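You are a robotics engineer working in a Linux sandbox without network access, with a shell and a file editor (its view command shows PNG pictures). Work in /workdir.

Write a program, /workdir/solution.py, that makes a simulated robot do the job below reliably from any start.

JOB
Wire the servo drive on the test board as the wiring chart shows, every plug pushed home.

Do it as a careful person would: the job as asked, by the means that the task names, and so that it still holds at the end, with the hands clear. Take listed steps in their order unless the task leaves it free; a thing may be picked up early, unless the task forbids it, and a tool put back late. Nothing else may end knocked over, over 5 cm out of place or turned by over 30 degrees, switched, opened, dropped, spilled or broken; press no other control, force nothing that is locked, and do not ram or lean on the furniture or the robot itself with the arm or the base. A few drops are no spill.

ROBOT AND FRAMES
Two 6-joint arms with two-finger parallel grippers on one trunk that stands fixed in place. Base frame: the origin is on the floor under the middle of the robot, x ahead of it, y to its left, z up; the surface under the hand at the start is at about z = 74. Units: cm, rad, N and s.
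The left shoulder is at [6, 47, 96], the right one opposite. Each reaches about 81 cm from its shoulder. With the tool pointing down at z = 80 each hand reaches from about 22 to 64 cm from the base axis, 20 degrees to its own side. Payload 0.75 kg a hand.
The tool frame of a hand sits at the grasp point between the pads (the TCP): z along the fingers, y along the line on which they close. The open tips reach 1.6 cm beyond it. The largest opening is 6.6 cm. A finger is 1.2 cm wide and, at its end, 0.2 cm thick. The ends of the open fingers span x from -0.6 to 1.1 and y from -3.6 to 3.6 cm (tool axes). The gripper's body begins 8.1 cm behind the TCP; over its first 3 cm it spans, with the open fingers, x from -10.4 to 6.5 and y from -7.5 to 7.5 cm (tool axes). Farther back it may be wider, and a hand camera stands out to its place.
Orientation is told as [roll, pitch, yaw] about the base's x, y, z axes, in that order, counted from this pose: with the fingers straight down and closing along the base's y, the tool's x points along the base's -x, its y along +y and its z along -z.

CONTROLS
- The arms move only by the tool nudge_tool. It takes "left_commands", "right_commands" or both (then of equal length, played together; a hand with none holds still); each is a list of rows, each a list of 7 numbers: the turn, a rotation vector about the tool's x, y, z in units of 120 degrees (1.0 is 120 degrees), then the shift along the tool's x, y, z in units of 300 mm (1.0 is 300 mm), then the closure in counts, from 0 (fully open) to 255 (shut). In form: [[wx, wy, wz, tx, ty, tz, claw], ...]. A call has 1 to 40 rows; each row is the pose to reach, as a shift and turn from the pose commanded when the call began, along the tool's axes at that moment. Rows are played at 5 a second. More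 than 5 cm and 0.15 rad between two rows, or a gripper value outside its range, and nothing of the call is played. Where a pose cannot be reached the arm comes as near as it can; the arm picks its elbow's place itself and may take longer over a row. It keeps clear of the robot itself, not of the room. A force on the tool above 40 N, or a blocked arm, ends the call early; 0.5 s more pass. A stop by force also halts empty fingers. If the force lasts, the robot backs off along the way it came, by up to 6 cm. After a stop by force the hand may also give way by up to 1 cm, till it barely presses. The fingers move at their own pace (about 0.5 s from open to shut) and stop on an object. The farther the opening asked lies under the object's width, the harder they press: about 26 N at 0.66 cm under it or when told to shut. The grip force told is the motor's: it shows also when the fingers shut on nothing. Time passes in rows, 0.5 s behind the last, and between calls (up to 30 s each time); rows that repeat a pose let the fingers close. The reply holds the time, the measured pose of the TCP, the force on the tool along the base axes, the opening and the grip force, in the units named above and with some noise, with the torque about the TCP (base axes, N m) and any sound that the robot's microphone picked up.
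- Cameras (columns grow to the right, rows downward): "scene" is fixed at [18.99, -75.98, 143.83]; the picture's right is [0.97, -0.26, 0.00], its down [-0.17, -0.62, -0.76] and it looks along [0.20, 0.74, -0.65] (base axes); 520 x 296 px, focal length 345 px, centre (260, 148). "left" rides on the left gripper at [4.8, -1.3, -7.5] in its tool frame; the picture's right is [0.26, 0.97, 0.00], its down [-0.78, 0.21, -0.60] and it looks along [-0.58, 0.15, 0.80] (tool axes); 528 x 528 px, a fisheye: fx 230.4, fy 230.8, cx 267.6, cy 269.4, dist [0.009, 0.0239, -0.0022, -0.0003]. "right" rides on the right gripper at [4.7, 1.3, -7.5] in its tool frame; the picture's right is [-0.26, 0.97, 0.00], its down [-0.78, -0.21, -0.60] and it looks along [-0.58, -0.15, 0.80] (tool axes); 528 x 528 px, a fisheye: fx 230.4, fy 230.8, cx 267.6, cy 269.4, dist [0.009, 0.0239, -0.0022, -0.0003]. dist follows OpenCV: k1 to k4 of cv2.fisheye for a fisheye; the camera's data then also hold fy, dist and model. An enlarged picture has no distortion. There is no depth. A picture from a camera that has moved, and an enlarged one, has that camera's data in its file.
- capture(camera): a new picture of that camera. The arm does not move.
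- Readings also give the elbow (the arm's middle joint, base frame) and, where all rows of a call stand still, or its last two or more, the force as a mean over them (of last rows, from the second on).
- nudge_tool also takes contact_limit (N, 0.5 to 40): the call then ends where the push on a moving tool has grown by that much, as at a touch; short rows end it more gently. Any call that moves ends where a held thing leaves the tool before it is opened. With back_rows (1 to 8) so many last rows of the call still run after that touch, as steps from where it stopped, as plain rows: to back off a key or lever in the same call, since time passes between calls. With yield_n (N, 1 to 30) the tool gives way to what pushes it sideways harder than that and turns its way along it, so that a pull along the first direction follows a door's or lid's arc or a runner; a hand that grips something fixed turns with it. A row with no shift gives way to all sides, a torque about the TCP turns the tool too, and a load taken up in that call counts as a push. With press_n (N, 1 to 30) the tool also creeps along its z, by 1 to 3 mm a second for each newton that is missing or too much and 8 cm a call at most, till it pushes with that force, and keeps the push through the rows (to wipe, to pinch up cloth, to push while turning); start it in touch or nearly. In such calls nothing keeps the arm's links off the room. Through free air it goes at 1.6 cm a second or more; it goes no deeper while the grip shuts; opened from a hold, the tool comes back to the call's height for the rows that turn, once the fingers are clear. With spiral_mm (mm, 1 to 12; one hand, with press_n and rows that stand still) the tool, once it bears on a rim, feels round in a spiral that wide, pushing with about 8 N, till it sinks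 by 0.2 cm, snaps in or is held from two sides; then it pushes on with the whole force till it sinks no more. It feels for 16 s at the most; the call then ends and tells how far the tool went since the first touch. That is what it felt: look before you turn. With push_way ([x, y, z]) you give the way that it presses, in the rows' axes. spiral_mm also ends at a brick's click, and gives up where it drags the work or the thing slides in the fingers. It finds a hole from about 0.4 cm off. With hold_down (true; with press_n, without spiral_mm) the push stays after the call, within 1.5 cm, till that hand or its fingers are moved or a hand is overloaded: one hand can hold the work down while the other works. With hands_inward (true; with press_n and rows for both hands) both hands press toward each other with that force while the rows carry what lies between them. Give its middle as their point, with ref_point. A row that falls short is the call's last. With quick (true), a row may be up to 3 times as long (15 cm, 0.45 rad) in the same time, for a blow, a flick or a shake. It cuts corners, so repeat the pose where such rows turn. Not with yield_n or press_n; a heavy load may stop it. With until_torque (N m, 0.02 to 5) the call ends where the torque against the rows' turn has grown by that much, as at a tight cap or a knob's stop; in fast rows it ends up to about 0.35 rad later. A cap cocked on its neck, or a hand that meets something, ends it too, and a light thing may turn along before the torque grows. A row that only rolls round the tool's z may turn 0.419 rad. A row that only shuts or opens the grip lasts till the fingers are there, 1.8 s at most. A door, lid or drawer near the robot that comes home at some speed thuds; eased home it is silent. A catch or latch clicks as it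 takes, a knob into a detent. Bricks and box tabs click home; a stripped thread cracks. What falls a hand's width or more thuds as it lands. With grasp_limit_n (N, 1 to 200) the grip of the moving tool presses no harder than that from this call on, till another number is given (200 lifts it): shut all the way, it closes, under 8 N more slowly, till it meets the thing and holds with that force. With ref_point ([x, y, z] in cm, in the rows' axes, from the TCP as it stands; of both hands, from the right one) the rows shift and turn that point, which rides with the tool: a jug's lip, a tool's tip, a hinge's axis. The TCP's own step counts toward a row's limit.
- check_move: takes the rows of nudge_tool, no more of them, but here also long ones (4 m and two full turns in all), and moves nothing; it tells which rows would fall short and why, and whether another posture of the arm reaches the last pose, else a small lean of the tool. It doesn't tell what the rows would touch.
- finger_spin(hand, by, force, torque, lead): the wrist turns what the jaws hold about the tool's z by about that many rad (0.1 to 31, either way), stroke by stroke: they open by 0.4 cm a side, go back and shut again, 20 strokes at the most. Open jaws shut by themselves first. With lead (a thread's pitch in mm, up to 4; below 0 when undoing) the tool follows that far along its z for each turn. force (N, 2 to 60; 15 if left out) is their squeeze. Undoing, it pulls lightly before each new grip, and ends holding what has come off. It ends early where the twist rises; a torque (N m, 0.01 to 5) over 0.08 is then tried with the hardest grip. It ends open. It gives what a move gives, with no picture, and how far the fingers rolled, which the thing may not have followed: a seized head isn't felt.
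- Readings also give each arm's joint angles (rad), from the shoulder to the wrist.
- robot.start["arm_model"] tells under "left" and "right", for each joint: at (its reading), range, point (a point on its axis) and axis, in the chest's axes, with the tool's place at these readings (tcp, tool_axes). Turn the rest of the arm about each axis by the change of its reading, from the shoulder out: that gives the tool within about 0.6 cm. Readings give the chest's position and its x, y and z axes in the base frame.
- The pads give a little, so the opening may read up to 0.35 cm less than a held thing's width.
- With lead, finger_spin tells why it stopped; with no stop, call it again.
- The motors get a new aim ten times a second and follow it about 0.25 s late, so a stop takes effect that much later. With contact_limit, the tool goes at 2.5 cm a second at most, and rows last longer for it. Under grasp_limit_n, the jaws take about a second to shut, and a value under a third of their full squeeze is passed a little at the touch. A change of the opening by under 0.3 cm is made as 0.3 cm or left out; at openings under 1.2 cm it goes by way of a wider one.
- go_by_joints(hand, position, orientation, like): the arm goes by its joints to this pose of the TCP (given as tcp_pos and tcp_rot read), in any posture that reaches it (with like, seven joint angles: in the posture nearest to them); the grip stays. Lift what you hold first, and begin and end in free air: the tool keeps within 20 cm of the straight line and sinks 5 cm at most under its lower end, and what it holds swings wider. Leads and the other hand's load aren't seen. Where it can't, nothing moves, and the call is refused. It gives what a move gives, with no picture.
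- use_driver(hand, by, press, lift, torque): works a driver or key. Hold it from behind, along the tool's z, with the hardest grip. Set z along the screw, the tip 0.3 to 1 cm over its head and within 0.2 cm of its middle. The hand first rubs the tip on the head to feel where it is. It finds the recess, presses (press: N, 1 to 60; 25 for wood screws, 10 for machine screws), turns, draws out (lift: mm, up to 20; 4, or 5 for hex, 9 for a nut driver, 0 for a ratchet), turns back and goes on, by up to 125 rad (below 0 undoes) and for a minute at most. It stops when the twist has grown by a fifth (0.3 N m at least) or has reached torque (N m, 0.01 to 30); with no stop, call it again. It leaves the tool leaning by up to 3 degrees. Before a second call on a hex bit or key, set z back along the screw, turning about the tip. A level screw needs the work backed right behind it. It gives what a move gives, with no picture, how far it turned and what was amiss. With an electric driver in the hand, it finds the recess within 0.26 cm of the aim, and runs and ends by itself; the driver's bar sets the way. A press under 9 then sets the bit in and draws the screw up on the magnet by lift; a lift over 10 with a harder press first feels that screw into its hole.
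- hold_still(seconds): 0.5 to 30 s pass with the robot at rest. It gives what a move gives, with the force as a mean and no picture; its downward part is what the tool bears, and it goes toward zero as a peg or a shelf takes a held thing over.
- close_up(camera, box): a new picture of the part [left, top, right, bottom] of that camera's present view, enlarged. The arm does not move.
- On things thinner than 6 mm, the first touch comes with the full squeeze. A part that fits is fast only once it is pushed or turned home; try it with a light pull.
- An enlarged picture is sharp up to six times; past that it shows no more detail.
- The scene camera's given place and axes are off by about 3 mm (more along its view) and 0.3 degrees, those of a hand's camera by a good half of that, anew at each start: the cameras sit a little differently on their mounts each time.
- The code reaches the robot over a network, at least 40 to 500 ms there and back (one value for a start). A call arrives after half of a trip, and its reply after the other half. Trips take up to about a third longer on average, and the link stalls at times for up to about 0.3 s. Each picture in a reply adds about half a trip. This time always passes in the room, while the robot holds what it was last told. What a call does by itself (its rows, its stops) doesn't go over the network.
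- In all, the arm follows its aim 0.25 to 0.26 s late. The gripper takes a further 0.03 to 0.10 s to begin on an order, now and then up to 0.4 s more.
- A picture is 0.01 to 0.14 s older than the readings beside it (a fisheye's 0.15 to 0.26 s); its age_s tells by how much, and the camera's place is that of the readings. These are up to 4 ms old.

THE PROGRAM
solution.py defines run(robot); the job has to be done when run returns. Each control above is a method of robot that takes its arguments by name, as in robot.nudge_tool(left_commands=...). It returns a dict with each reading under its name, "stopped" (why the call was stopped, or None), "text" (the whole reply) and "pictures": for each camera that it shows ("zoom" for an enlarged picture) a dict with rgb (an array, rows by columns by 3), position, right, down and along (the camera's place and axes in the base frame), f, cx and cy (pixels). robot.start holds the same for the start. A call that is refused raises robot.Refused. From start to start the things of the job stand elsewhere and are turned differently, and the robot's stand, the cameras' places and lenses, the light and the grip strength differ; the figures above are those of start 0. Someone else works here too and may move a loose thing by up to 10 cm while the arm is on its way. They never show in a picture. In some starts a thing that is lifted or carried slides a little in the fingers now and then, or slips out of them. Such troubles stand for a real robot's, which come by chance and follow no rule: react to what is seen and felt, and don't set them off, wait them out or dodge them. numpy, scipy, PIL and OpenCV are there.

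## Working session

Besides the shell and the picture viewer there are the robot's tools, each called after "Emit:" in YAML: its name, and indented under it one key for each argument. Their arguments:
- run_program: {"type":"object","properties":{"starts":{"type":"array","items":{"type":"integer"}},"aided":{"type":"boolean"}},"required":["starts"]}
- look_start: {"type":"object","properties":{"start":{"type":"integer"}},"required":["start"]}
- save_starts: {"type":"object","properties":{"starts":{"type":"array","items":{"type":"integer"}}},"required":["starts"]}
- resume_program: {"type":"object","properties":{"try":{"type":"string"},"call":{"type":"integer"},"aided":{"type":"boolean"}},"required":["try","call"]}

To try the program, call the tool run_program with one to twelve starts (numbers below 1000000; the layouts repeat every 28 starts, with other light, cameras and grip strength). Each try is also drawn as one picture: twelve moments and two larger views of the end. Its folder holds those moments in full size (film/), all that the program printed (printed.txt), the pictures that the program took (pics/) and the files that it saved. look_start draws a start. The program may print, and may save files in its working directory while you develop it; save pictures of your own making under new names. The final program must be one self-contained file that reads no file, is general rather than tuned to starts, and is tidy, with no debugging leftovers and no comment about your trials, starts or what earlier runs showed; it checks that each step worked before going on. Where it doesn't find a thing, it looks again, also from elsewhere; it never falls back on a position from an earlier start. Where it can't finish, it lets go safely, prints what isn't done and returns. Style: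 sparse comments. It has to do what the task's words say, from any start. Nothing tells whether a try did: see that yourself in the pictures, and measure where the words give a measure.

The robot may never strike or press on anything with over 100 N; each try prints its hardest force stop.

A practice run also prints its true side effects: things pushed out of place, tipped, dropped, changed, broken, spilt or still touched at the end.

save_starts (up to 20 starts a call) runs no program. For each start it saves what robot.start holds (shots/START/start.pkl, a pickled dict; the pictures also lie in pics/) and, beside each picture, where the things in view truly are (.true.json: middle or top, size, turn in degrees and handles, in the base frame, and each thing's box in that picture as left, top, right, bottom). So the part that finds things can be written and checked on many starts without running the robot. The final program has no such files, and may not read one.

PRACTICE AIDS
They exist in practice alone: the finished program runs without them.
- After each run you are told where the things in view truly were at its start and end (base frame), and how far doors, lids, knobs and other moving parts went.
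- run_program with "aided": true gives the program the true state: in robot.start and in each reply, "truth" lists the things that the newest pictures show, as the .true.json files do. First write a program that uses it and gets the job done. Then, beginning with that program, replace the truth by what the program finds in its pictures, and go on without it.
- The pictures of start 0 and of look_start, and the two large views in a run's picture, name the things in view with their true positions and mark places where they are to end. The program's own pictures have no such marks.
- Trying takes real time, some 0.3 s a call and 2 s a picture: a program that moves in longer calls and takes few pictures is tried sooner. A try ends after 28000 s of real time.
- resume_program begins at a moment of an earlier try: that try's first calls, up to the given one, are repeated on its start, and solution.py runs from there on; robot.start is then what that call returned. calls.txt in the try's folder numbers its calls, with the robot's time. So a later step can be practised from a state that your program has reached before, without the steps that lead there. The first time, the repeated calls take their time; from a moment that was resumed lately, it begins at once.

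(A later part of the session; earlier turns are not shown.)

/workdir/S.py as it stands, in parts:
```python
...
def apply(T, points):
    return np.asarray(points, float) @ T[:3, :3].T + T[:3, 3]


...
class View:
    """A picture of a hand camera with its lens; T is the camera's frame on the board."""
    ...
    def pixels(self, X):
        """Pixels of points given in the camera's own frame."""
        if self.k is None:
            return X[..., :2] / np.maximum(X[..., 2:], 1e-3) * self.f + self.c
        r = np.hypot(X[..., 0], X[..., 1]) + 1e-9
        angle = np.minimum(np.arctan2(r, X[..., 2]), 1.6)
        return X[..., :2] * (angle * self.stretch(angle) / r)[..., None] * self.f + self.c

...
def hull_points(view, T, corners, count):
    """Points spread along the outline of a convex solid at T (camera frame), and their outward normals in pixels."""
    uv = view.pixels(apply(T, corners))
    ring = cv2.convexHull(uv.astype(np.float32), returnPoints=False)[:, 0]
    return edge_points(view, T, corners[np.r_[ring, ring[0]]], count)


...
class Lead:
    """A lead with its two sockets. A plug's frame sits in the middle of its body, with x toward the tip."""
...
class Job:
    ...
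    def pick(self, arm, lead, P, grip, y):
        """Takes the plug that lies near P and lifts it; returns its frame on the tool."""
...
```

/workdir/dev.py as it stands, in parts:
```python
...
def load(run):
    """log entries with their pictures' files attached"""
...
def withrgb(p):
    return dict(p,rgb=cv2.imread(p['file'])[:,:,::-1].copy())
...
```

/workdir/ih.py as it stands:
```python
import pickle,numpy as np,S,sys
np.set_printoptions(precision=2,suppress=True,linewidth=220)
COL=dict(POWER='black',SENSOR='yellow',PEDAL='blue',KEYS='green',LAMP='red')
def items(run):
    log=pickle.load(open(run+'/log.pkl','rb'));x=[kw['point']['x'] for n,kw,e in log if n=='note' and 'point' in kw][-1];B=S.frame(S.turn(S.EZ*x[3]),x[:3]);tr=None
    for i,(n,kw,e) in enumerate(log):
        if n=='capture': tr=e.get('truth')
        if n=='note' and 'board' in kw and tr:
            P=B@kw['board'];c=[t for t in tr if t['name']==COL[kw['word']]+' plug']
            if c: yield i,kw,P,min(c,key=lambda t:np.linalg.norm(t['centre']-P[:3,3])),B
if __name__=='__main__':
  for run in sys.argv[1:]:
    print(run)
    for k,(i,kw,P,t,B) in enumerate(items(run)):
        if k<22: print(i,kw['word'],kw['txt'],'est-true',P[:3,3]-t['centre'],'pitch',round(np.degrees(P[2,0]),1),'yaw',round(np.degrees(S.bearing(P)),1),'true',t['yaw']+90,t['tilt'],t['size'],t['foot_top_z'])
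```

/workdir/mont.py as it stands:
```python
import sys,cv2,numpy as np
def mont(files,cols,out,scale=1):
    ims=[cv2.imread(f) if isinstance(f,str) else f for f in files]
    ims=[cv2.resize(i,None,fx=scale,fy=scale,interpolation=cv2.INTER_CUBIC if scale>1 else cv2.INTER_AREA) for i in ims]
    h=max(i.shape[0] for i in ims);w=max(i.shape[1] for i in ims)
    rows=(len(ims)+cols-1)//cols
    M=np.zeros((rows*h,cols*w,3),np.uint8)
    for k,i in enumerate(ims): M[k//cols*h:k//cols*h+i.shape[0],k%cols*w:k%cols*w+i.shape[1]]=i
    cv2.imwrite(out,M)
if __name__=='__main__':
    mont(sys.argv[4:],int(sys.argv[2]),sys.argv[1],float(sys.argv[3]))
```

Emit:
run_program:
  starts: [3,16,8,13,19]
  aided: true

```text
start 3: the program ran to its end; ended at 266 s after 163 calls; force stops 5, the hardest at 40 N; side effects: sd sensor lead b is still touched; picture: runs/017_start3/film.png
truly, at the start (base frame, cm): black lead middle [40.3, 9.7, 74.3]; black plug middle [38.7, 28.9, 74.7], turned 4.0 degrees; black plug middle [41.7, -9.6, 74.7], turned -175.0 degrees; yellow lead middle [32.9, -6.3, 74.3]; yellow plug middle [29.7, 12.8, 74.7], turned 9.0 degrees; yellow plug middle [36.0, -25.3, 74.7], turned -171.0 degrees; blue lead middle [39.9, -6.3, 74.4]; blue plug middle [37.7, 12.9, 74.8], turned 6.0 degrees; blue plug middle [41.8, -25.6, 74.8], turned -174.0 degrees; green lead middle [31.0, -13.6, 74.4]; green plug middle [28.7, 5.8, 74.8], turned 6.0 degrees; green plug middle [33.1, -33.1, 74.8], turned -174.0 degrees; red lead middle [26.8, 2.2, 74.3]; red plug middle [28.6, 28.2, 74.8], turned -4.0 degrees; red plug middle [24.8, -23.9, 74.8], turned 176.0 degrees; wiring chart middle [68.7, -4.0, 87.3], turned -88.0 degrees
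truly, at the end (base frame, cm): black lead middle [40.3, 9.7, 74.3]; black plug middle [38.7, 28.9, 74.7], turned 4.0 degrees; black plug middle [41.7, -9.6, 74.7], turned -175.0 degrees; yellow lead middle [30.8, 4.7, 75.5]; yellow plug middle [29.4, 19.9, 74.7], turned -6.0 degrees; yellow plug middle [42.4, 3.1, 78.4], turned -91.0 degrees; blue lead middle [39.9, -6.3, 74.4]; blue plug middle [37.7, 12.9, 74.8], turned 6.0 degrees; blue plug middle [41.8, -25.6, 74.8], turned -174.0 degrees; green lead middle [30.1, -13.5, 74.4]; green plug middle [27.4, 5.8, 74.8], turned -5.0 degrees; green plug middle [33.0, -32.9, 74.8], turned -174.0 degrees; red lead middle [26.7, 2.2, 74.3]; red plug middle [28.7, 28.2, 74.8], turned -4.0 degrees; red plug middle [24.9, -23.9, 74.8], turned 176.0 degrees; wiring chart middle [68.7, -4.0, 87.3], turned -88.0 degrees

start 16: the program ran to its end; ended at 281 s after 159 calls; force stops 2, the hardest at 44 N; side effects: sd power lead b is still touched; sd power lead is still touched; picture: runs/017_start16/film.png
truly, at the start (base frame, cm): black lead middle [40.9, 9.8, 74.3]; black plug middle [40.0, 29.1, 74.7], turned 2.0 degrees; black plug middle [41.7, -9.5, 74.7], turned -178.0 degrees; yellow lead middle [38.6, -8.1, 74.3]; yellow plug middle [39.1, 11.2, 74.7], turned -2.0 degrees; yellow plug middle [38.0, -27.4, 74.7], turned 178.0 degrees; blue lead middle [35.5, 8.7, 74.4]; blue plug middle [35.5, 28.1, 74.8], turned 0.0 degrees; blue plug middle [35.3, -10.6, 74.8], turned 180.0 degrees; green lead middle [28.2, -10.8, 74.4]; green plug middle [27.6, 8.8, 74.8], turned 1.0 degrees; green plug middle [28.5, -30.4, 74.8], turned -179.0 degrees; red lead middle [24.3, 5.7, 74.3]; red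 plug middle [24.7, 31.8, 74.8], turned -1.0 degrees; red plug middle [23.7, -20.5, 74.8], turned 179.0 degrees; wiring chart middle [68.9, -5.4, 87.3], turned -90.0 degrees
truly, at the end (base frame, cm): black lead middle [35.0, 17.8, 78.9]; black plug middle [40.3, 33.4, 74.7], turned -29.0 degrees; black plug middle [40.9, 7.6, 77.6], turned -88.0 degrees; yellow lead middle [38.6, -8.1, 74.3]; yellow plug middle [39.1, 11.2, 74.7], turned -2.0 degrees; yellow plug middle [38.0, -27.4, 74.7], turned 178.0 degrees; blue lead middle [35.4, 8.7, 74.4]; blue plug middle [35.4, 28.1, 74.8], turned -3.0 degrees; blue plug middle [35.2, -10.6, 74.8], turned 180.0 degrees; green lead middle [28.2, -10.8, 74.4]; green plug middle [27.6, 8.8, 74.8], turned 1.0 degrees; green plug middle [28.5, -30.4, 74.8], turned -179.0 degrees; red lead middle [24.3, 5.7, 74.3]; red plug middle [24.7, 31.8, 74.8], turned -1.0 degrees; red plug middle [23.7, -20.5, 74.8], turned 179.0 degrees; wiring chart middle [68.9, -5.4, 87.3], turned -90.0 degrees

start 8: the program ran to its end; ended at 306 s after 159 calls; force stops 5, the hardest at 40 N; side effects: sd lamp lead a is still touched; picture: runs/017_start8/film.png
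truly, at the start (base frame, cm): black lead middle [40.7, 7.0, 74.3]; black plug middle [41.8, 26.3, 74.7], turned -3.0 degrees; black plug middle [39.5, -12.3, 74.7], turned 177.0 degrees; yellow lead middle [32.9, 2.0, 74.3]; yellow plug middle [30.5, 21.2, 74.7], turned 7.0 degrees; yellow plug middle [35.3, -17.1, 74.7], turned -172.0 degrees; blue lead middle [36.3, 13.2, 74.4]; blue plug middle [37.2, 32.6, 74.8], turned -3.0 degrees; blue plug middle [35.3, -6.1, 74.8], turned 179.0 degrees; green lead middle [31.3, -7.5, 74.4]; green plug middle [30.1, 12.0, 74.8], turned 3.0 degrees; green plug middle [32.3, -27.1, 74.8], turned -177.0 degrees; red lead middle [26.4, 9.7, 74.3]; red plug middle [27.0, 35.9, 74.8], turned -2.0 degrees; red plug middle [25.6, -16.4, 74.8], turned 179.0 degrees
truly, at the end (base frame, cm): black lead middle [40.7, 7.0, 74.3]; black plug middle [41.8, 26.3, 74.7], turned -3.0 degrees; black plug middle [39.5, -12.3, 74.7], turned 177.0 degrees; yellow lead middle [32.9, 2.0, 74.3]; yellow plug middle [30.5, 21.2, 74.7], turned 7.0 degrees; yellow plug middle [35.3, -17.1, 74.7], turned -172.0 degrees; blue lead middle [36.3, 13.2, 74.4]; blue plug middle [37.2, 32.6, 74.8], turned -3.0 degrees; blue plug middle [35.3, -6.1, 74.8], turned 179.0 degrees; green lead middle [31.3, -7.5, 74.4]; green plug middle [30.1, 12.0, 74.8], turned 3.0 degrees; green plug middle [32.3, -27.1, 74.8], turned -177.0 degrees; red lead middle [26.3, -3.8, 77.6]; red plug middle [41.9, 3.7, 77.6], turned -83.0 degrees; red plug middle [25.4, -24.4, 74.8], turned -149.0 degrees; wiring chart middle [69.6, 1.0, 87.3], turned -89.0 degrees

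start 13: the program ran to its end; ended at 369 s after 175 calls; force stops 2, the hardest at 40 N; side effects: sd pedal lead a is still touched; picture: runs/017_start13/film.png
truly, at the start (base frame, cm): black lead middle [42.5, 9.9, 74.3]; black plug middle [42.6, 29.2, 74.7], turned -1.0 degrees; black plug middle [42.3, -9.3, 74.7], turned 179.0 degrees; yellow lead middle [34.5, -14.2, 74.3]; yellow plug middle [37.9, 4.8, 74.7], turned -10.0 degrees; yellow plug middle [31.1, -33.2, 74.7], turned 170.0 degrees; blue lead middle [35.7, 6.1, 74.4]; blue plug middle [37.9, 25.3, 74.8], turned -7.0 degrees; blue plug middle [33.1, -13.1, 74.8], turned 173.0 degrees; green lead middle [27.9, -17.6, 74.4]; green plug middle [30.1, 1.9, 74.8], turned -7.0 degrees; green plug middle [25.4, -37.0, 74.8], turned 173.0 degrees; red lead middle [26.1, 0.3, 74.3]; red plug middle [26.3, 26.5, 74.8], turned -1.0 degrees; red plug middle [25.6, -25.8, 74.8], turned 179.0 degrees; wiring chart middle [68.3, -8.6, 87.3], turned -90.0 degrees
truly, at the end (base frame, cm): black lead middle [42.5, 9.9, 74.3]; black plug middle [42.6, 29.2, 74.7], turned -1.0 degrees; black plug middle [42.3, -9.3, 74.7], turned 179.0 degrees; yellow lead middle [34.5, -14.2, 74.3]; yellow plug middle [37.9, 4.8, 74.7], turned -10.0 degrees; yellow plug middle [31.2, -33.3, 74.7], turned 171.0 degrees; blue lead middle [30.9, -13.7, 75.6]; blue plug middle [44.0, -10.6, 77.8], turned -87.0 degrees; blue plug middle [29.8, -29.1, 74.8], turned -163.0 degrees; green lead middle [26.7, -17.6, 74.3]; green plug middle [30.0, 1.6, 74.8], turned -19.0 degrees; red lead middle [26.0, 0.3, 74.3]; red plug middle [26.3, 26.5, 74.8], turned -1.0 degrees; wiring chart middle [68.3, -8.6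, 87.3], turned -90.0 degrees

start 19: the program ran to its end; ended at 251 s after 157 calls; force stops 7, the hardest at 40 N; side effects: none; picture: runs/017_start19/film.png
truly, at the start (base frame, cm): black lead middle [42.3, 11.0, 74.3]; black plug middle [43.4, 30.2, 74.7], turned -4.0 degrees; black plug middle [41.0, -8.3, 74.7], turned 176.0 degrees; yellow lead middle [40.3, -16.5, 74.3]; yellow plug middle [36.8, 2.5, 74.7], turned 10.0 degrees; yellow plug middle [43.7, -35.5, 74.7], turned -170.0 degrees; blue lead middle [31.8, -0.1, 74.4]; blue plug middle [30.1, 19.1, 74.8], turned 4.0 degrees; blue plug middle [33.1, -19.4, 74.8], turned -176.0 degrees; green lead middle [27.2, -15.8, 74.4]; green plug middle [28.1, 3.7, 74.8], turned -3.0 degrees; green plug middle [26.0, -35.4, 74.8], turned 177.0 degrees; red lead middle [24.1, -1.7, 74.3]; red plug middle [23.9, 24.4, 74.8], turned 0.0 degrees; red plug middle [24.0, -27.9, 74.8], turned -180.0 degrees
truly, at the end (base frame, cm): black lead middle [42.3, 11.0, 74.3]; black plug middle [43.4, 30.2, 74.7], turned -4.0 degrees; black plug middle [41.0, -8.3, 74.7], turned 176.0 degrees; yellow lead middle [40.3, -16.5, 74.3]; yellow plug middle [36.8, 2.5, 74.7], turned 10.0 degrees; yellow plug middle [43.7, -35.5, 74.7], turned -170.0 degrees; blue lead middle [31.8, -0.1, 74.4]; blue plug middle [30.1, 19.1, 74.8], turned 4.0 degrees; blue plug middle [33.1, -19.4, 74.8], turned -176.0 degrees; green lead middle [32.1, -16.9, 75.2]; green plug middle [45.8, -6.0, 78.1], turned -89.0 degrees; green plug middle [25.9, -34.7, 74.8], turned 173.0 degrees; red lead middle [24.1, -1.7, 74.3]; red plug middle [23.9, 24.4, 74.8], turned 0.0 degrees; red plug middle [24.0, -27.9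, 74.8], turned -180.0 degrees; wiring chart middle [68.5, -5.2, 87.3], turned -89.0 degrees
```

```bash
cd /workdir; for s in 3 16 8 13 19; do echo "--- $s"; tail -n +8 runs/017_start$s/o.txt | grep -v '^  \|^along\|^grip' | cut -c1-330; done
```

```text
--- 3
PLAN yellow 4.6 right [0.47, 0, 0, -0.55, 1.3, 0.0] direct
close [ 0.14  0.09  0.08  0.    0.01 -0.  ] 0.67 1.04
down [ 0.03 -0.05  0.02  0.   -0.   -0.  ] dz -0.03 [-0.71 -0.69  5.4 ] None
in hand [ 0.23 -0.04 -0.22 -0.   -0.04 -0.  ] 0.78 6 1.48
(0, 0) 2 [-0.53  0.   -0.02] [0.06 0.08 0.01] [ 0.38 -0.13 -0.  ] [ 0.43 -0.08 -0.01] [ 0.69 -0.04 -0.02] []
(0.12, 0) 0 [-0.48  0.18  0.01] [0.13 0.24 0.06] [0.27 0.19 0.03] [0.27 0.2  0.02] [0.29 0.23 0.  ] []
(-0.12, 0) 1 [-0.59 -0.12  0.  ] [ 0.14 -0.2   0.05] [ 0.25 -0.23  0.08] [ 0.26 -0.21  0.05] [ 0.27 -0.19  0.04] []
(0, 0.12) 0 [-0.53 -0.03  0.17] [ 0.11 -0.1   0.11] [ 0.28 -0.16  0.09] [ 0.28 -0.17  0.05] [ 0.28 -0.14  0.04] []
(0, -0.12) 0 [-0.55 -0.01 -0.14] [ 0.08 -0.02 -0.16] [ 0.28 -0.08 -0.07] [ 0.29 -0.07 -0.09] [ 0.66 -0.07 -0.12] []
(0.24, 0) 2 [-0.48  0.25 -0.02] [0.04 0.2  0.06] [0.2  0.14 0.01] [ 0.2   0.15 -0.02] [ 0.22  0.18 -0.03] []
(-0.24, 0) 1 [-0.48 -0.21 -0.01] [ 0.17 -0.27 -0.03] [ 0.19 -0.27 -0.04] [ 0.2  -0.27 -0.05] [ 0.21 -0.26 -0.07] []
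(0, 0.24) 2 [-0.5  -0.01  0.14] [0.17 0.02 0.17] [0.18 0.03 0.17] [0.21 0.02 0.11] [ 0.59 -0.06  0.01] []
(0, -0.24) 0 [-0.53  0.07 -0.19] [ 0.06  0.01 -0.23] [ 0.19 -0.   -0.23] [ 0.21  0.03 -0.24] [ 0.21  0.02 -0.25] []
(0, 0.4) 0 [-0.54 -0.    0.43] [ 0.11 -0.08  0.38] [ 0.18 -0.11  0.36] [ 0.18 -0.09  0.35] [ 0.21 -0.08  0.28] []
(0, -0.4) 0 [-0.55 -0.02 -0.41] [ 0.14  0.04 -0.35] [ 0.19 -0.02 -0.36] [ 0.2  -0.03 -0.5 ] [ 0.22 -0.1  -0.74] []
in hand [ 0.07  0.02 -0.08 -0.   -0.03  0.01] 0.77 6 1.48
SPIRAL [-0.12  0.29  0.09] [ 0.54  0.63 -0.35] 17.8 [-5.51 18.96  1.4 ] ['the right tool went since the first touch: [0.29, -0.34, -0.07]']
in hand [-0.23  0.01  0.02  0.01  0.03  0.02] 0.81 6 1.52
SPIRAL [-0.02  0.01  0.39] [ 0.88  0.15 -0.22] 6.6 [-26.41 -20.64  -3.2 ] ['the right tool went since the first touch: [0.62, -0.42, -0.27]']
in hand [-0.12  0.03 -0.05  0.    0.08  0.01] 0.77 6 1.52
SPIRAL [-0.16 -0.01 -0.33] [ 0.35  0.68 -0.36] 5.9 [-12.18 -17.78   1.  ] ['the right tool went since the first touch: [0.07, 0.4, 0.18]', 'stopped in row 2 (right hand): the force on the tool passed its limit at 40 N (the readings are from after the stop); the commanded pose is now the measured one']
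in hand [-0.08  0.    0.03  0.   -0.03 -0.02] 0.78 6 1.48
SPIRAL [-0.09 -0.26  0.21] [ 0.42  0.06 -0.06] 3.5 [-12.62 -22.48  -1.4 ] ['the right tool went since the first touch: [0.08, 0.0, -0.04]', 'stopped in row 2 (right hand): the force on the tool passed its limit at 40 N (the readings are from after the stop); the commanded pose is now the measured one']
in hand [ 0.01 -0.03 -0.03 -0.    0.   -0.01] 0.79 6 1.48
END t=265 calls 163
--- 16
PLAN black 9.2 left [0.38, 0.13, 0, -0.55, 0.9, 0.0] direct
close [ 0.03 -0.28 -0.01  0.   -0.    0.01] 0.36 1.04
down [ 0.22 -0.03 -0.13  0.01  0.01  0.01] dz 0.03 [1.6 1.1 9.3] None
in hand [ 0.4   0.06 -0.02 -0.02 -0.04 -0.  ] 0.54 6 2.1
(0, 0) 1 [-0.48  0.05 -0.02] [ 0.05 -0.03 -0.04] [ 0.35  0.15 -0.04] [ 0.4   0.11 -0.06] [ 0.45  0.09 -0.07] []
(0.12, 0) 1 [-0.61  0.14 -0.  ] [ 0.16  0.15 -0.13] [ 0.31  0.17 -0.05] [ 0.33  0.16 -0.05] [ 0.36  0.15 -0.07] []
(-0.12, 0) 0 [-0.51 -0.09 -0.05] [ 0.21 -0.04 -0.07] [ 0.48  0.06 -0.02] [ 0.58  0.06 -0.04] [ 0.66  0.05 -0.06] []
(0, 0.12) 0 [-0.52 -0.02  0.09] [0.16 0.   0.15] [0.41 0.1  0.06] [0.45 0.1  0.06] [0.54 0.08 0.05] []
(0, -0.12) 1 [-0.53 -0.02 -0.11] [ 0.1   0.1  -0.21] [ 0.34  0.17 -0.15] [ 0.35  0.18 -0.16] [ 0.35  0.18 -0.16] []
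(0.24, 0) 0 [-0.6   0.3  -0.08] [0.13 0.27 0.02] [0.29 0.35 0.04] [0.28 0.36 0.03] [0.29 0.37 0.01] []
(-0.24, 0) 1 [-0.56 -0.28 -0.06] [ 0.09 -0.22 -0.14] [ 0.41  0.02 -0.03] [ 0.64  0.07 -0.04] [ 0.71  0.07 -0.04] []
(0, 0.24) 0 [-0.51  0.01  0.17] [ 0.22 -0.02  0.29] [0.28 0.03 0.31] [0.29 0.03 0.29] [0.3  0.04 0.28] []
(0, -0.24) 1 [-0.43  0.06 -0.19] [ 0.17 -0.01 -0.28] [ 0.3   0.04 -0.27] [ 0.31  0.04 -0.29] [ 0.32  0.05 -0.29] []
(0, 0.4) 0 [-0.53  0.06  0.44] [ 0.16 -0.03  0.37] [ 0.28 -0.01  0.39] [ 0.27 -0.01  0.39] [0.28 0.   0.38] []
(0, -0.4) 0 [-0.44 -0.05 -0.38] [ 0.1   0.14 -0.41] [ 0.3   0.18 -0.41] [ 0.31  0.18 -0.41] [ 0.32  0.19 -0.42] []
in hand [ 0.09  0.04 -0.12  0.01  0.01 -0.01] 0.68 7 2.06
SPIRAL [-0.07  0.28  0.01] [ 1.23  0.02 -0.28] 5.3 [-0.9 -0.3  4. ] ['the left tool went since the first touch: [0.52, -0.01, -0.15]', 'stopped in row 2 (left hand): it sank and bears again, or is held from two sides; the commanded pose is now the measured one']
in hand [ 0.3   0.   -0.5  -0.01  0.13  0.  ] 0.58 7 2.06
SPIRAL [-0.07  0.19  0.36] [0.86 0.11 0.13] 9.4 [ 0.6 -1.1  1.4] ['the left tool went since the first touch: [0.56, 0.27, 0.02]', 'stopped in row 2 (left hand): it sank and bears again, or is held from two sides; the commanded pose is now the measured one']
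in hand [-0.04 -0.02 -0.08 -0.   -0.05 -0.01] 0.31 6 2.1
SPIRAL [-0.16 -0.   -0.38] [3.17 0.14 0.82] 13.4 [0.3 0.2 0.3] ['the left tool went since the first touch: [2.82, 0.36, 1.51]', 'stopped in row 2 (left hand): it sank and bears again, or is held from two sides; the commanded pose is now the measured one']
in hand [-0.13  0.03  0.06  0.    0.   -0.02] 0.12 6 2.06
SPIRAL [-0.08 -0.41  0.29] [ 3.04 -1.2   0.16] 19.2 [-12.79   4.04   7.2 ] ['the left tool went since the first touch: [0.08, -0.49, 0.36]']
in hand [-0.14 -0.    0.17 -0.   -0.03 -0.  ] 0.24 7 2.06
END t=281 calls 159
--- 8
PLAN red 0.0 left [0.3, 0, 0, -0.55, 1.3, 0.0] direct
close [ 0.11 -0.01 -0.08  0.   -0.   -0.01] 0.7 0.88
down [-0.01  0.13 -0.13 -0.    0.    0.  ] dz 0.13 [-0.39 -0.5   5.2 ] None
in hand [ 0.01 -0.06  0.08 -0.   -0.13 -0.  ] 0.68 6 1.46
(0, 0) 1 [-0.51  0.07  0.03] [ 0.1  -0.02  0.07] [ 0.19 -0.01  0.06] [ 0.19 -0.01 -0.02] [ 0.21  0.   -0.02] []
(0.12, 0) 0 [-0.6   0.2   0.01] [0.08 0.03 0.04] [0.2  0.07 0.02] [0.2  0.08 0.01] [0.32 0.07 0.05] []
(-0.12, 0) 2 [-0.48 -0.04 -0.04] [ 0.02 -0.13 -0.01] [ 0.09 -0.08  0.01] [0.43 0.03 0.02] [ 0.53  0.04 -0.  ] []
(0, 0.12) 0 [-0.47 -0.    0.18] [ 0.09 -0.04  0.09] [0.22 0.02 0.04] [0.3  0.08 0.03] [0.45 0.07 0.04] []
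(0, -0.12) 0 [-0.48 -0.01 -0.07] [ 0.05 -0.06 -0.17] [ 0.15  0.   -0.17] [ 0.17 -0.   -0.2 ] [ 0.46  0.05 -0.15] []
(0.24, 0) 0 [-0.51  0.21  0.02] [ 0.04  0.14 -0.05] [ 0.12  0.1  -0.1 ] [ 0.13  0.11 -0.11] [ 0.29  0.08 -0.12] []
(-0.24, 0) 0 [-0.61 -0.26  0.01] [-0.02 -0.27 -0.06] [-0.01 -0.29 -0.1 ] [-0.01 -0.29 -0.11] [ 0.01 -0.29 -0.12] []
(0, 0.24) 1 [-0.56 -0.03  0.28] [-0.01 -0.08  0.2 ] [-0.   -0.08  0.19] [ 0.01 -0.07  0.17] [ 0.02 -0.07  0.16] []
(0, -0.24) 2 [-0.5  -0.05 -0.3 ] [ 0.04 -0.08 -0.25] [ 0.14 -0.01 -0.2 ] [ 0.32  0.05 -0.2 ] [ 0.45  0.08 -0.21] []
(0, 0.4) 0 [-0.59 -0.01  0.35] [-0.03 -0.12  0.31] [-0.01 -0.13  0.29] [-0.01 -0.13  0.27] [-0.   -0.12  0.26] []
(0, -0.4) 0 [-0.56 -0.01 -0.33] [ 0.03  0.02 -0.41] [ 0.13  0.05 -0.3 ] [ 0.2   0.06 -0.3 ] [ 0.3   0.06 -0.27] []
in hand [-0.07 -0.04  0.04  0.   -0.12 -0.01] 0.66 7 1.46
SPIRAL [-0.09  0.21  0.06] [ 0.54 -0.08 -0.65] 5.7 [-0.2 -0.1  2. ] ['the left tool went since the first touch: [0.5, -0.02, -0.59]', 'stopped in row 2 (left hand): the force on the tool passed its limit at 40 N (the readings are from after the stop); the commanded pose is now the measured one']
in hand [-0.02  0.01 -0.04 -0.    0.02 -0.01] 0.7 7 1.46
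SPIRAL [-0.    0.06  0.25] [ 0.63 -0.1  -0.25] 5.6 [ 12.43 -13.58   5.3 ] ['the left tool went since the first touch: [0.46, -0.06, -0.3]', 'stopped in row 2 (left hand): the force on the tool passed its limit at 40 N (the readings are from after the stop); the commanded pose is now the measured one']
in hand [ 0.39  0.01 -0.31 -0.    0.08 -0.  ] 0.69 6 1.46
SPIRAL [-0.12 -0.06 -0.3 ] [ 2.18 -0.15  1.19] 9.2 [-13.04  14.38  -0.5 ] ['the left tool went since the first touch: [2.28, 0.33, 1.85]', 'stopped in row 2 (left hand): it sank and bears again, or is held from two sides; the commanded pose is now the measured one']
in hand [ 0.04 -0.03  0.06  0.   -0.02  0.02] 0.19 5 1.46
SPIRAL [-0.1  -0.25  0.29] [ 1.85 -0.9   0.02] 5.3 [ 5.97 -7.04  0.3 ] ['the left tool went since the first touch: [-0.06, -0.38, -0.14]', 'stopped in row 2 (left hand): the force on the tool passed its limit at 40 N (the readings are from after the stop); the commanded pose is now the measured one']
in hand [-0.02 -0.01  0.03 -0.    0.   -0.01] 0.2 5 1.46
END t=304 calls 159
--- 13
PLAN blue -9.2 left [0.3, 0, 0, -0.55, 1.3, 0.0] (array([-15.  ,  15.21]), np.float64(1.57))
close [ 0.06 -0.06 -0.08 -0.   -0.01  0.  ] 0.95 0.86
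down [ 0.06  0.17 -0.04  0.    0.    0.01] dz 0.02 [ 1.99 -3.11  4.1 ] None
== call 45 t=97 cpu=11 home 0
PLAN blue -9.2 right [0.47, 0, 0, -0.55, 1.3, 0.0] direct
close [ 0.03  0.04 -0.05  0.   -0.   -0.01] 0.4 0.74
down [-0.03  0.12  0.08 -0.    0.   -0.  ] dz -0.06 [ -8.67 -19.47   5.3 ] None
in hand [ 0.02 -0.01 -0.06  0.    0.03  0.01] 0.69 7 1.44
(0, 0) 0 [-0.45  0.07 -0.07] [ 0.13 -0.08 -0.01] [ 0.2  -0.01 -0.02] [ 0.36 -0.01 -0.02] [ 0.52  0.03 -0.01] []
(0.12, 0) 0 [-0.48  0.06 -0.03] [ 0.15  0.11 -0.06] [ 0.21  0.08 -0.06] [ 0.46  0.02 -0.  ] [ 0.56  0.01 -0.02] []
(-0.12, 0) 0 [-0.44 -0.06  0.04] [ 0.08 -0.1  -0.07] [ 0.17 -0.05 -0.04] [ 0.18 -0.04 -0.05] [ 0.37  0.01 -0.01] []
(0, 0.12) 0 [-0.48  0.05  0.09] [ 0.12 -0.09  0.03] [ 0.18 -0.05  0.01] [ 0.2  -0.04 -0.  ] [ 0.37 -0.   -0.02] []
(0, -0.12) 0 [-0.41 -0.02 -0.1 ] [ 0.03 -0.07 -0.19] [ 0.04 -0.04 -0.21] [ 0.04 -0.04 -0.21] [ 0.05 -0.03 -0.21] []
(0.24, 0) 0 [-0.41  0.25 -0.03] [ 0.11  0.13 -0.06] [ 0.3   0.05 -0.03] [0.43 0.03 0.02] [0.59 0.04 0.01] []
(-0.24, 0) 1 [-0.41 -0.2   0.06] [ 0.02 -0.17 -0.09] [ 0.02 -0.17 -0.1 ] [ 0.04 -0.17 -0.11] [ 0.03 -0.16 -0.11] []
(0, 0.24) 1 [-0.41  0.06  0.2 ] [ 0.05 -0.03  0.15] [0.12 0.01 0.08] [ 0.19 -0.    0.03] [0.34 0.02 0.05] []
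(0, -0.24) 1 [-0.45 -0.01 -0.27] [ 0.04 -0.02 -0.29] [ 0.05  0.01 -0.31] [ 0.06  0.03 -0.32] [ 0.06  0.02 -0.33] []
(0, 0.4) 0 [-0.49 -0.    0.46] [ 0.02 -0.02  0.3 ] [ 0.03 -0.01  0.29] [ 0.04 -0.01  0.29] [ 0.04 -0.01  0.28] []
(0, -0.4) 0 [-0.52 -0.05 -0.46] [ 0.04 -0.01 -0.45] [ 0.05 -0.   -0.46] [ 0.06 -0.01 -0.47] [ 0.06  0.   -0.47] []
in hand [-0.01 -0.01  0.02  0.    0.    0.  ] 0.64 7 1.44
SPIRAL [0.02 0.25 0.02] [ 0.88  0.   -0.09] 17.6 [ 1.5   0.39 -2.3 ] ['the right tool went since the first touch: [0.93, -0.47, 0.13]', 'stopped in row 2 (right hand): it sank and bears again, or is held from two sides; the commanded pose is now the measured one']
in hand [-0.23  0.01 -0.    0.    0.13  0.  ] 0.66 7 1.48
SPIRAL [ 0.01 -0.04  0.36] [0.6  0.05 0.04] 6.1 [1.21 2.2  2.5 ] ['the right tool went since the first touch: [0.63, -0.22, -0.02]', 'stopped in row 2 (right hand): it sank and bears again, or is held from two sides; the commanded pose is now the measured one']
in hand [ 0.01 -0.   -0.08  0.    0.12  0.  ] 0.69 7 1.44
SPIRAL [-0.05  0.03 -0.35] [ 0.2   0.38 -0.6 ] 17.5 [-13.34 -11.85   1.8 ] ['the right tool went since the first touch: [0.18, 0.17, -0.06]']
in hand [-0.19  0.03  0.05 -0.   -0.04 -0.01] 0.67 8 1.44
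SPIRAL [-0.01 -0.25  0.24] [ 0.87  0.07 -0.04] 11.3 [-1.1  0.   3.8] ['the right tool went since the first touch: [0.52, 0.0, -0.05]', 'stopped in row 2 (right hand): it sank and bears again, or is held from two sides; the commanded pose is now the measured one']
in hand [ 0.23  0.06 -0.14  0.    0.06  0.  ] 0.37 8 1.44
END t=368 calls 175
--- 19
PLAN green -4.6 right [0.3, 0, 0, -0.55, 1.3, 0.0] direct
close [ 0.    0.04 -0.1   0.    0.   -0.02] 0.61 0.76
down [ 0.19 -0.06 -0.08  0.    0.01  0.  ] dz 0.02 [-0.58 -3.29 10.3 ] None
in hand [-0.01 -0.05  0.03 -0.   -0.03  0.02] 0.8 7 1.46
(0, 0) 1 [-0.55 -0.07 -0.06] [ 0.07 -0.03  0.01] [0.22 0.03 0.01] [ 0.23  0.03 -0.  ] [ 0.23  0.05 -0.  ] []
(0.12, 0) 0 [-0.6   0.14  0.05] [ 0.08  0.1  -0.06] [ 0.14  0.09 -0.09] [0.38 0.08 0.03] [0.54 0.1  0.01] []
(-0.12, 0) 0 [-0.54 -0.12 -0.04] [ 0.05 -0.08 -0.07] [ 0.12 -0.02 -0.03] [0.3  0.06 0.03] [0.49 0.06 0.05] []
(0, 0.12) 0 [-0.53 -0.02  0.16] [0.11 0.01 0.01] [ 0.16 -0.   -0.  ] [0.31 0.05 0.08] [0.47 0.07 0.06] []
(0, -0.12) 0 [-0.55 -0.04 -0.12] [ 0.04  0.   -0.22] [ 0.05  0.02 -0.23] [ 0.05  0.04 -0.23] [ 0.06  0.04 -0.26] []
(0.24, 0) 0 [-0.52  0.31 -0.03] [ 0.03  0.19 -0.  ] [ 0.07  0.18 -0.02] [ 0.19  0.11 -0.01] [0.56 0.1  0.05] []
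(-0.24, 0) 0 [-0.53 -0.24  0.03] [ 0.01 -0.29 -0.1 ] [ 0.02 -0.27 -0.09] [ 0.02 -0.26 -0.09] [ 0.06 -0.25 -0.09] []
(0, 0.24) 0 [-0.54 -0.04  0.22] [ 0.05 -0.02  0.16] [ 0.09 -0.    0.12] [0.14 0.01 0.1 ] [0.19 0.05 0.07] []
(0, -0.24) 1 [-0.55  0.07 -0.23] [ 0.05 -0.   -0.23] [ 0.05  0.   -0.23] [ 0.06  0.01 -0.23] [ 0.07  0.02 -0.24] []
(0, 0.4) 1 [-0.53 -0.06  0.43] [0.01 0.06 0.32] [0.02 0.07 0.32] [0.03 0.09 0.31] [0.03 0.09 0.3 ] []
(0, -0.4) 2 [-0.61 -0.05 -0.39] [ 0.03  0.01 -0.39] [ 0.04  0.02 -0.38] [ 0.04  0.03 -0.39] [ 0.05  0.04 -0.4 ] []
in hand [ 0.02 -0.01 -0.03 -0.   -0.03 -0.01] 0.71 6 1.46
SPIRAL [-0.17  0.3   0.  ] [ 0.29  0.73 -0.46] 9.7 [2.16 2.25 0.7 ] ['the right tool went since the first touch: [0.32, 0.08, -0.11]', 'stopped in row 2 (right hand): the force on the tool passed its limit at 40 N (the readings are from after the stop); the commanded pose is now the measured one']
in hand [-0.25  0.03  0.06  0.   -0.12 -0.01] 0.74 6 1.46
SPIRAL [-0.19  0.08  0.32] [ 1.18  0.06 -0.27] 5.7 [-1.73 -1.16  3.5 ] ['the right tool went since the first touch: [0.96, 0.0, -0.23]', 'heard: snap', 'stopped in row 2 (right hand): the force on the tool passed its limit at 40 N (the readings are from after the stop); the commanded pose is now the measured one']
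in hand [ 0.48 -0.01 -0.08  0.   -0.03  0.02] 0.45 6 1.46
SPIRAL [-0.49  0.21 -0.4 ] [-0.39  0.63 -0.47] 6.9 [3.09 3.52 0.2 ] ['the right tool went since the first touch: [0.15, 0.21, 0.21]', 'stopped in row 2 (right hand): the force on the tool passed its limit at 40 N (the readings are from after the stop); the commanded pose is now the measured one']
in hand [ 0.42 -0.03 -0.57  0.   -0.   -0.01] 0.73 7 1.46
SPIRAL [-0.08 -0.19  0.24] [ 1.13  0.09 -0.25] 5.6 [-3.6  -3.71  1.1 ] ['the right tool went since the first touch: [0.78, 0.01, -0.29]', 'heard: snap', 'stopped in row 2 (right hand): it sank and bears again, or is held from two sides; the commanded pose is now the measured one']
in hand [-0. -0.  0. -0. -0.  0.] 0.0 8 0.0
END t=251 calls 157
```

```bash
cd /workdir && for s in 0 3 8 16; do python3 - $s <<'E'
import re,sys
cur=None;o=[]
for l in open(f'runs/015_start{sys.argv[1]}/o.txt'):
    if l.startswith('PLAN'): cur=' '.join(l.split()[1:4])
    if l.startswith('push') and 'snap' in l:
        m=re.findall(r'(\d+):\[ ?(-?[\d.]+)[^\]]*\](-?\d+)/(\d+)',l);o.append(f'{cur} F{m[-1][0]} X{m[-2][1]}>{m[-1][1]} r{m[-2][3]}')
print(sys.argv[1],'; '.join(o))
E
done
cat >> dev.py <<'E'
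def overlays(run,pick=lambda i,kw:True,scale=0.5,crop=True):
    import S
    log=load(run);ims=[];p=None
    for i,(n,kw,e) in enumerate(log):
        if n in('close_up','capture'): p=list(e['pictures'].values())[0]
        if n=='note' and 'P' in kw and p['file'] and pick(i,kw):
            v=S.View(withrgb(p),'left',None);l=S.Lead(kw['word'],'');im=(255*(v.rgb[:,:,::-1]/255.)**0.75).astype(np.uint8).copy();k=1;o=np.zeros(2)
            if v.k is not None:
                c=np.clip(v.pixels(kw['P'][:3,3]),88,440).astype(int);o=c-88;k=3;im=cv2.resize(im[o[1]:o[1]+176,o[0]:o[0]+176],None,fx=3,fy=3,interpolation=cv2.INTER_CUBIC)
            for C,c in ((l.body,(255,0,255)),(l.tip,(0,0,255))):
                for u in v.pixels(S.apply(kw['P'],S.hull_points(v,kw['P'],C,40)[0])): cv2.circle(im,tuple(int(round(a)) for a in (u-o+.5)*k-.5),2,c,-1)
            im=cv2.resize(im,(int(528*scale),)*2,interpolation=cv2.INTER_AREA)
            cv2.putText(im,f"{i} {kw.get('txt','')}",(3,14),0,0.5,(0,255,255),1);ims.append(im)
    return ims
E
python3 - <<'E'
from dev import *
ims=[]
for s in (3,16,8,13): ims+=overlays(f'runs/017_start{s}',lambda i,kw:'board' in kw and i<80,0.7)[:1]
ims+=overlays('runs/015_start0',lambda i,kw:180<i<195 or 1090<i<1106,0.7)
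mont(ims,4,'v/a.png')
E
```

```text
0 green -27.09 right F13 X0.84>1.15 r23; green -4.6 right F19 X0.83>1.02 r31; blue -9.2 right F17 X0.95>1.17 r23; red -35.53 right F11 X0.84>1.14 r21; red 0.0 right F21 X0.88>1.09 r23; blue -19.12 right F17 X0.91>1.12 r23; yellow 20.87 left F19 X1.29>1.43 r29; yellow 4.6 right F21 X1.12>1.32 r31
3 yellow 4.6 right F25 X1.13>1.3 r29; blue -19.12 right F15 X0.72>1.24 r31; green -27.09 right F21 X0.77>1.04 r29; yellow 20.87 left F13 X1.04>1.25 r21; red 0.0 left F23 X0.96>0.99 r35; black 25.87 left F23 X0.93>1.31 r38; red -35.53 right F9 X1.>1.19 r19; green -4.6 right F27 X0.83>0.98 r34; black 9.2 left F9 X0.87>1.07 r27
8 yellow 4.6 left F13 X0.81>1.13 r20; blue -9.2 left F13 X0.73>1.12 r27; yellow 20.87 left F13 X1.08>1.34 r32; blue -19.12 right F13 X0.76>1.15 r23
16 black 9.2 left F17 X1.11>1.35 r26; green -27.09 right F15 X0.65>1. r16; green -4.6 right F13 X0.84>1.08 r28; blue -19.12 right F11 X1.08>1.25 r19; red -35.53 right F21 X0.89>1.12 r26; red 0.0 left F17 X0.88>1.01 r31; blue -9.2 right F15 X0.81>1.14 r30
```

View /workdir/v/a.png

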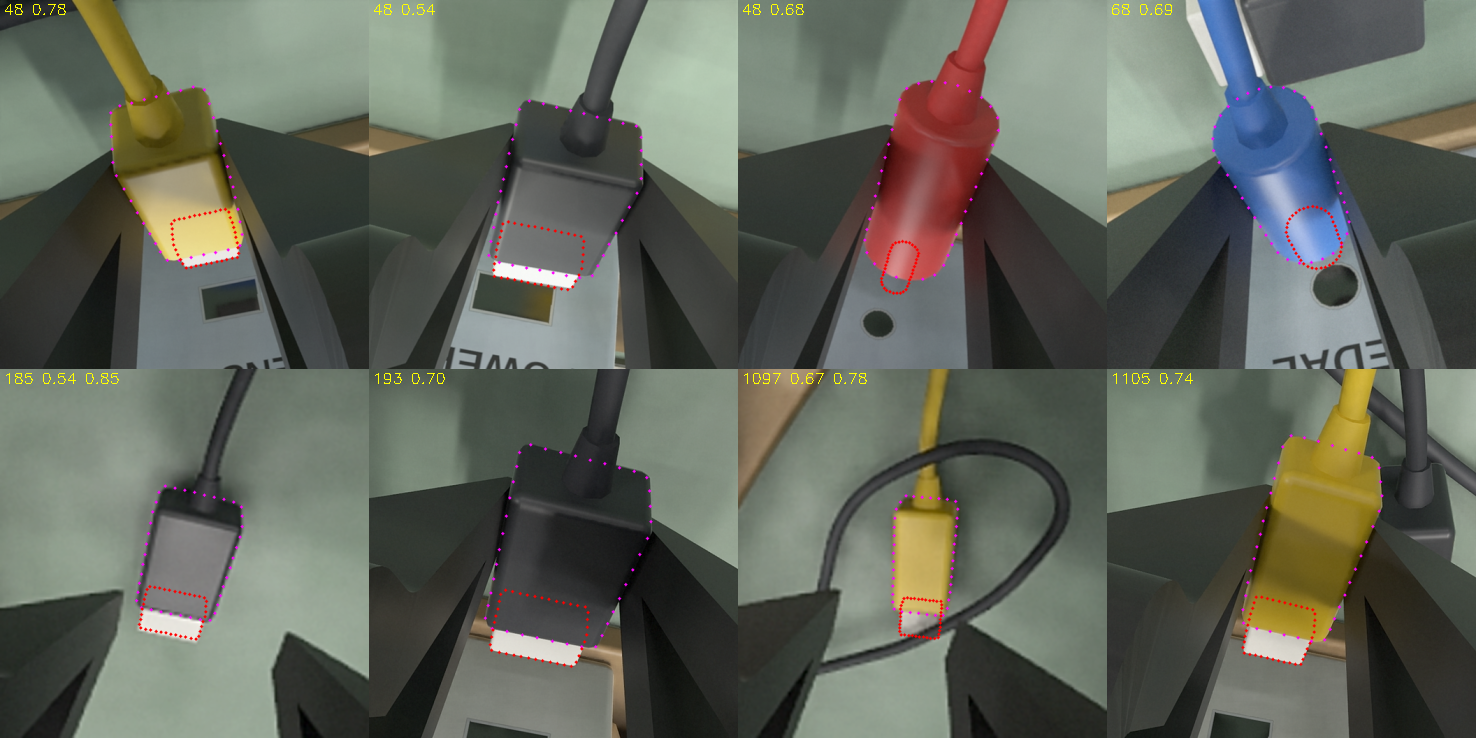

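```bash
cd /workdir && cat > att.py <<'E'
import pickle,numpy as np,S,sys,re
from ih import items
for run in sys.argv[1:]:
    it=list(items(run));k=0;print(run);o=[];cur=''
    log=pickle.load(open(run+'/log.pkl','rb'));notes=[i for i,(n,kw,e) in enumerate(log) if n=='note' and 'board' in kw];T={i:t for i,kw,P,t,B in it}
    for l in open(run+'/o.txt'):
        if l.startswith('PLAN'): print(cur);cur=' '.join(l.split()[1:4])+(' D' if 'direct' in l else ' R')
        if l.startswith('grip'): cur+=' w'+l.split()[1]
        if l.startswith('in hand'):
            t=T.get(notes[k]);k+=1;cur+=f" [{t['yaw']+90:.0f},{t['tilt']}]" if t else ' [?]'
        if l.startswith('push'):
            m=re.findall(r'(\d+):\[ ?(-?[\d.]+)',l);cur+=f" {m[-1][0]}:{m[-1][1]}"+('SNAP' if 'snap' in l else '')
        if l.startswith('TROUBLE'): cur+=' !'+l[8:36].strip()
    print(cur)
E
python3 att.py runs/015_start0 runs/015_start8 | cut -c1-190
```

```text
runs/015_start0

black 9.2 right D w2.2 [0,86] 21:0.94 [1,85] 19:0.51 11:0.55 15:0.53 13:0.57 15:0.6 !the plug does not go in
black 25.87 left D w2.09 [181,90] 23:0.48 [179,97] 21:0.88 !the plug has slipped out
yellow 4.6 right D w1.48 [-1,88] 13:0.19 [0,90] 21:0.78 9:0.93 21:0.39 13:0.38 11:0.73 !the plug does not go in
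green -27.09 right D w1.48 [0,90] 13:1.15SNAP
green -4.6 right D w1.44 [1,90] 19:1.02SNAP
blue -9.2 right D w1.44 [0,90] 17:1.17SNAP
blue -19.12 right D w1.44 [-2,90] 9:0.02 [-5,87] 9:0.08 29:0.86 13:0.97 23:0.96 17:0.94 !the plug does not go in
yellow 20.87 left D w1.52 [0,88] 9:0.11 [0,85] 9:0.11 9:0.16 9:0.12 9:0.14 9:0.19 !the plug does not go in
yellow 4.6 left D !the fingers came down on som
red -35.53 right D w1.48 [-2,88] 23:0.94 [-1,81] 11:1.14SNAP
red 0.0 right D w1.48 [2,90] 23:0.25 [-1,88] 19:0.3 9:0.09 15:0.29 9:0.12 15:0.3 !the plug does not go in
red 0.0 right D w1.48 [-1,92] 21:1.09SNAP
blue -19.12 right D w1.48 [-1,90] 17:1.12SNAP
yellow 20.87 left D !the fingers came down on som
yellow 20.87 left D w1.52 [179,89] 27:0.76 !the plug has slipped out
yellow 4.6 left D w1.29 [-82,87] 29:0.61 [-81,79] 17:0.63 27:0.8 27:0.92 27:0.95 29:0.94 !the plug does not go in
black 9.2 left D !the plug is not where it was
yellow 4.6 right D w1.52 [1,87] 9:0.16 [0,92] !a pose is out of reach
black 25.87 left D !the plug is not where it was
yellow 4.6 right D w1.48 [-1,90] 21:0.31 [0,93] 15:0.31 23:1.01 7:0.42 21:0.36 15:0.67 !the plug does not go in
black 25.87 left D !the plug is not where it was
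yellow 4.6 right D w1.48 [-1,90] 23:0.84 !the plug has slipped out
yellow 20.87 left D w2.77 !the fingers did not close on
black 25.87 left D !the plug is not where it was
yellow 4.6 right D w1.48 [0,102] !a pose is out of reach
yellow 20.87 left D !the fingers came down on som
black 9.2 left D !the plug is not where it was
black 25.87 left D !the plug is not where it was
yellow 20.87 left D !the fingers came down on som
black 25.87 left D !the plug is not where it was
black 25.87 left D !the plug is not where it was
black 25.87 left D !the plug is not where it was
yellow 4.6 right D w1.48 [0,89] 23:0.36 [0,102] !a pose is out of reach
yellow 20.87 left D w1.48 [1,89] 9:0.17 [0,89] 21:0.46 27:0.5 19:1.43SNAP
black 9.2 left D !the plug is not where it was
black 9.2 left D !the plug is not where it was
yellow 4.6 right D w1.48 [-1,89] 19:0.3 [0,94] 21:0.69 13:0.7 15:1.11 !a pose is out of reach
yellow 4.6 right D w1.48 [-1,79] 19:0.92 [1,82] 21:1.32SNAP
black 25.87 left D !the plug is not where it was
black 25.87 left D !the plug is not where it was
black 25.87 left D !the plug is not where it was
black 25.87 left D !the plug is not where it was
black 25.87 left D !the plug is not where it was
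black 25.87 left D !the plug is not where it was
black 25.87 left D !the plug is not where it was
runs/015_start8

black 9.2 left D !the plug is out of reach
yellow 4.6 left D w1.5 [0,91] 13:1.13SNAP
blue -9.2 left D w1.46 [1,90] 13:1.12SNAP
black 25.87 left D w2.11 [0,90] 31:1.47 [-1,79] 23:1.74 11:1.84 7:1.76 21:1.85 23:2.57 !the plug does not go in
blue -19.12 right D w1.46 [-1,89] 9:0.12 [-2,87] 9:0.05 9:0.05 9:0.05 9:0.08 9:0.05 !the plug does not go in
yellow 20.87 left D w1.5 !stopped in row 4 (left hand)
green -27.09 right D w1.46 [180,89] 9:0.13 [184,93] 9:0.08 9:0.07 9:0.12 9:0.13 9:-0.87 !the plug does not go in
blue -19.12 right D w1.46 [-2,89] 9:0.19 [1,91] 9:0.04 9:0.13 9:0.17 9:0.15 31:0.83 !the plug does not go in
yellow 20.87 left D w1.5 [0,86] 27:0.42 [0,91] 29:1.02 13:1.34SNAP
black 25.87 left D w2.07 [0,90] 27:0.97 [-1,77] 21:0.57 23:2.09 9:1.77 13:1.79 17:1.76 !the plug does not go in
green -27.09 right D w1.46 [177,89] 9:0.14 [183,92] 9:0.01 9:0. 9:0.08 9:0.02 9:0.08 !the plug does not go in
red -35.53 right D w1.46 [-1,88] 9:-0.5 [-2,85] 9:-0.29 9:0.08 9:0.16 9:-0.44 9:0.14 !the plug does not go in
black 9.2 left D w2.07 [0,85] 29:0.33 [-1,89] 23:0.26 23:0.35 11:1.17 27:1.12 21:0.33 !the plug does not go in
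green -4.6 right D w2.24 !the fingers did not close on
red 0.0 right D !the plug is out of reach
green -4.6 right D w1.46 [177,94] 27:0.88 !the plug has slipped out
red -35.53 right D w1.43 [0,90] 27:1.1 [-1,81] 23:1.22 !the plug has slipped out
blue -19.12 right D w1.46 [1,90] 9:0.02 [17,94] 21:0.34 19:0.44 9:-0.07 9:-0.04 11:0.48 !the plug does not go in
black 25.87 left D !the fingers came down on som
red 0.0 right D !the plug is out of reach
green -27.09 right D w1.46 [179,89] 9:0.14 [173,86] 9:0.09 9:0.09 9:0.08 9:0.12 9:0.09 !the plug does not go in
blue -19.12 right D w1.46 [-6,89] 9:0.1 [-28,85] 9:0.11 9:0.04 9:0.02 9:0.06 9:0.07 !the plug does not go in
black 25.87 left D w2.07 [0,90] 27:0.4 [0,88] 27:1.05 23:1.19 27:0.96 19:1.28 25:2.47 !the plug does not go in
red 0.0 right D !the plug is out of reach
green -27.09 right D !the fingers came down on som
blue -19.12 right D w1.46 [-1,90] 13:1.15SNAP
black 25.87 left D w2.07 [1,89] 23:0.51 [-1,96] 23:1.03 !the plug has slipped out
green -27.09 right D w1.43 [180,90] 9:0.11 [175,87] 9:0.06 9:0.16 9:0.09 9:0.1 9:0.1 !the plug does not go in
red 0.0 right D !the plug is out of reach
black 25.87 left D w2.07 [0,88] 29:1.03 [0,79] 29:2.09 31:1.84 17:1.83 25:1.85 19:1.86 !the plug does not go in
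green -27.09 right D w1.43 [180,90] 9:0.07 [173,86] 9:0.12 9:0.15 31:2.86 9:2.87 9:2.87 !the plug does not go in
red 0.0 right D !the plug is out of reach
black 25.87 left D w2.07 [0,91] 27:0.5 [0,86] 25:1.1 17:1.07 15:0.69 25:1.45 !the plug has slipped out
red 0.0 right D !the plug is out of reach
green -27.09 right D w1.46 [180,89] 9:0.18 [174,86] 9:0.14 9:0.15 9:0.14 9:0.14 9:0.12 !the plug does not go in
black 25.87 left D w2.11 [-2,88] 25:0.44 [0,90] 25:1.01 21:1.13 27:1.85 27:1.71 17:1.69 !the plug does not go in
green -27.09 right D !the fingers came down on som
red 0.0 right D !the plug is out of reach
green -27.09 right D w1.46 [180,90] 29:2.41 [170,83] 25:2.02 11:1.89 25:1.93 9:1.97 33:2.13 !the plug does not go in
black 25.87 left D !the fingers came down on som
red 0.0 right D w1.43 [1,90] 9:0.06 [0,88] 3:-0.3 9:-0.06 9:0.09 9:-0.05 9:0.17 !the plug does not go in
red 0.0 left D w1.46 [-9,103] 33:0.62 [-8,104] 15:2.35 7:2.48 7:2.44 7:2.46 7:2.44 !the plug does not go in
red -35.53 right D w1.46 [3,113] 9:-0.06 [5,117] 9:-0.52 3:-0.43 3:-0.56 9:-0.54 5:-0.57 !the plug does not go in
red -35.53 right D w1.43 [1,96] 9:-0.67 [0,82] 9:-0.33 9:1.45 9:-0.3 9:-0.36 9:0.46 !the plug does not go in
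red -35.53 right D w1.46 [1,98] 3:-1.5 [1,104] 3:-1.84 3:-2.07 3:-2.34 3:-2.6 3:-2.49 !the plug does not go in
```

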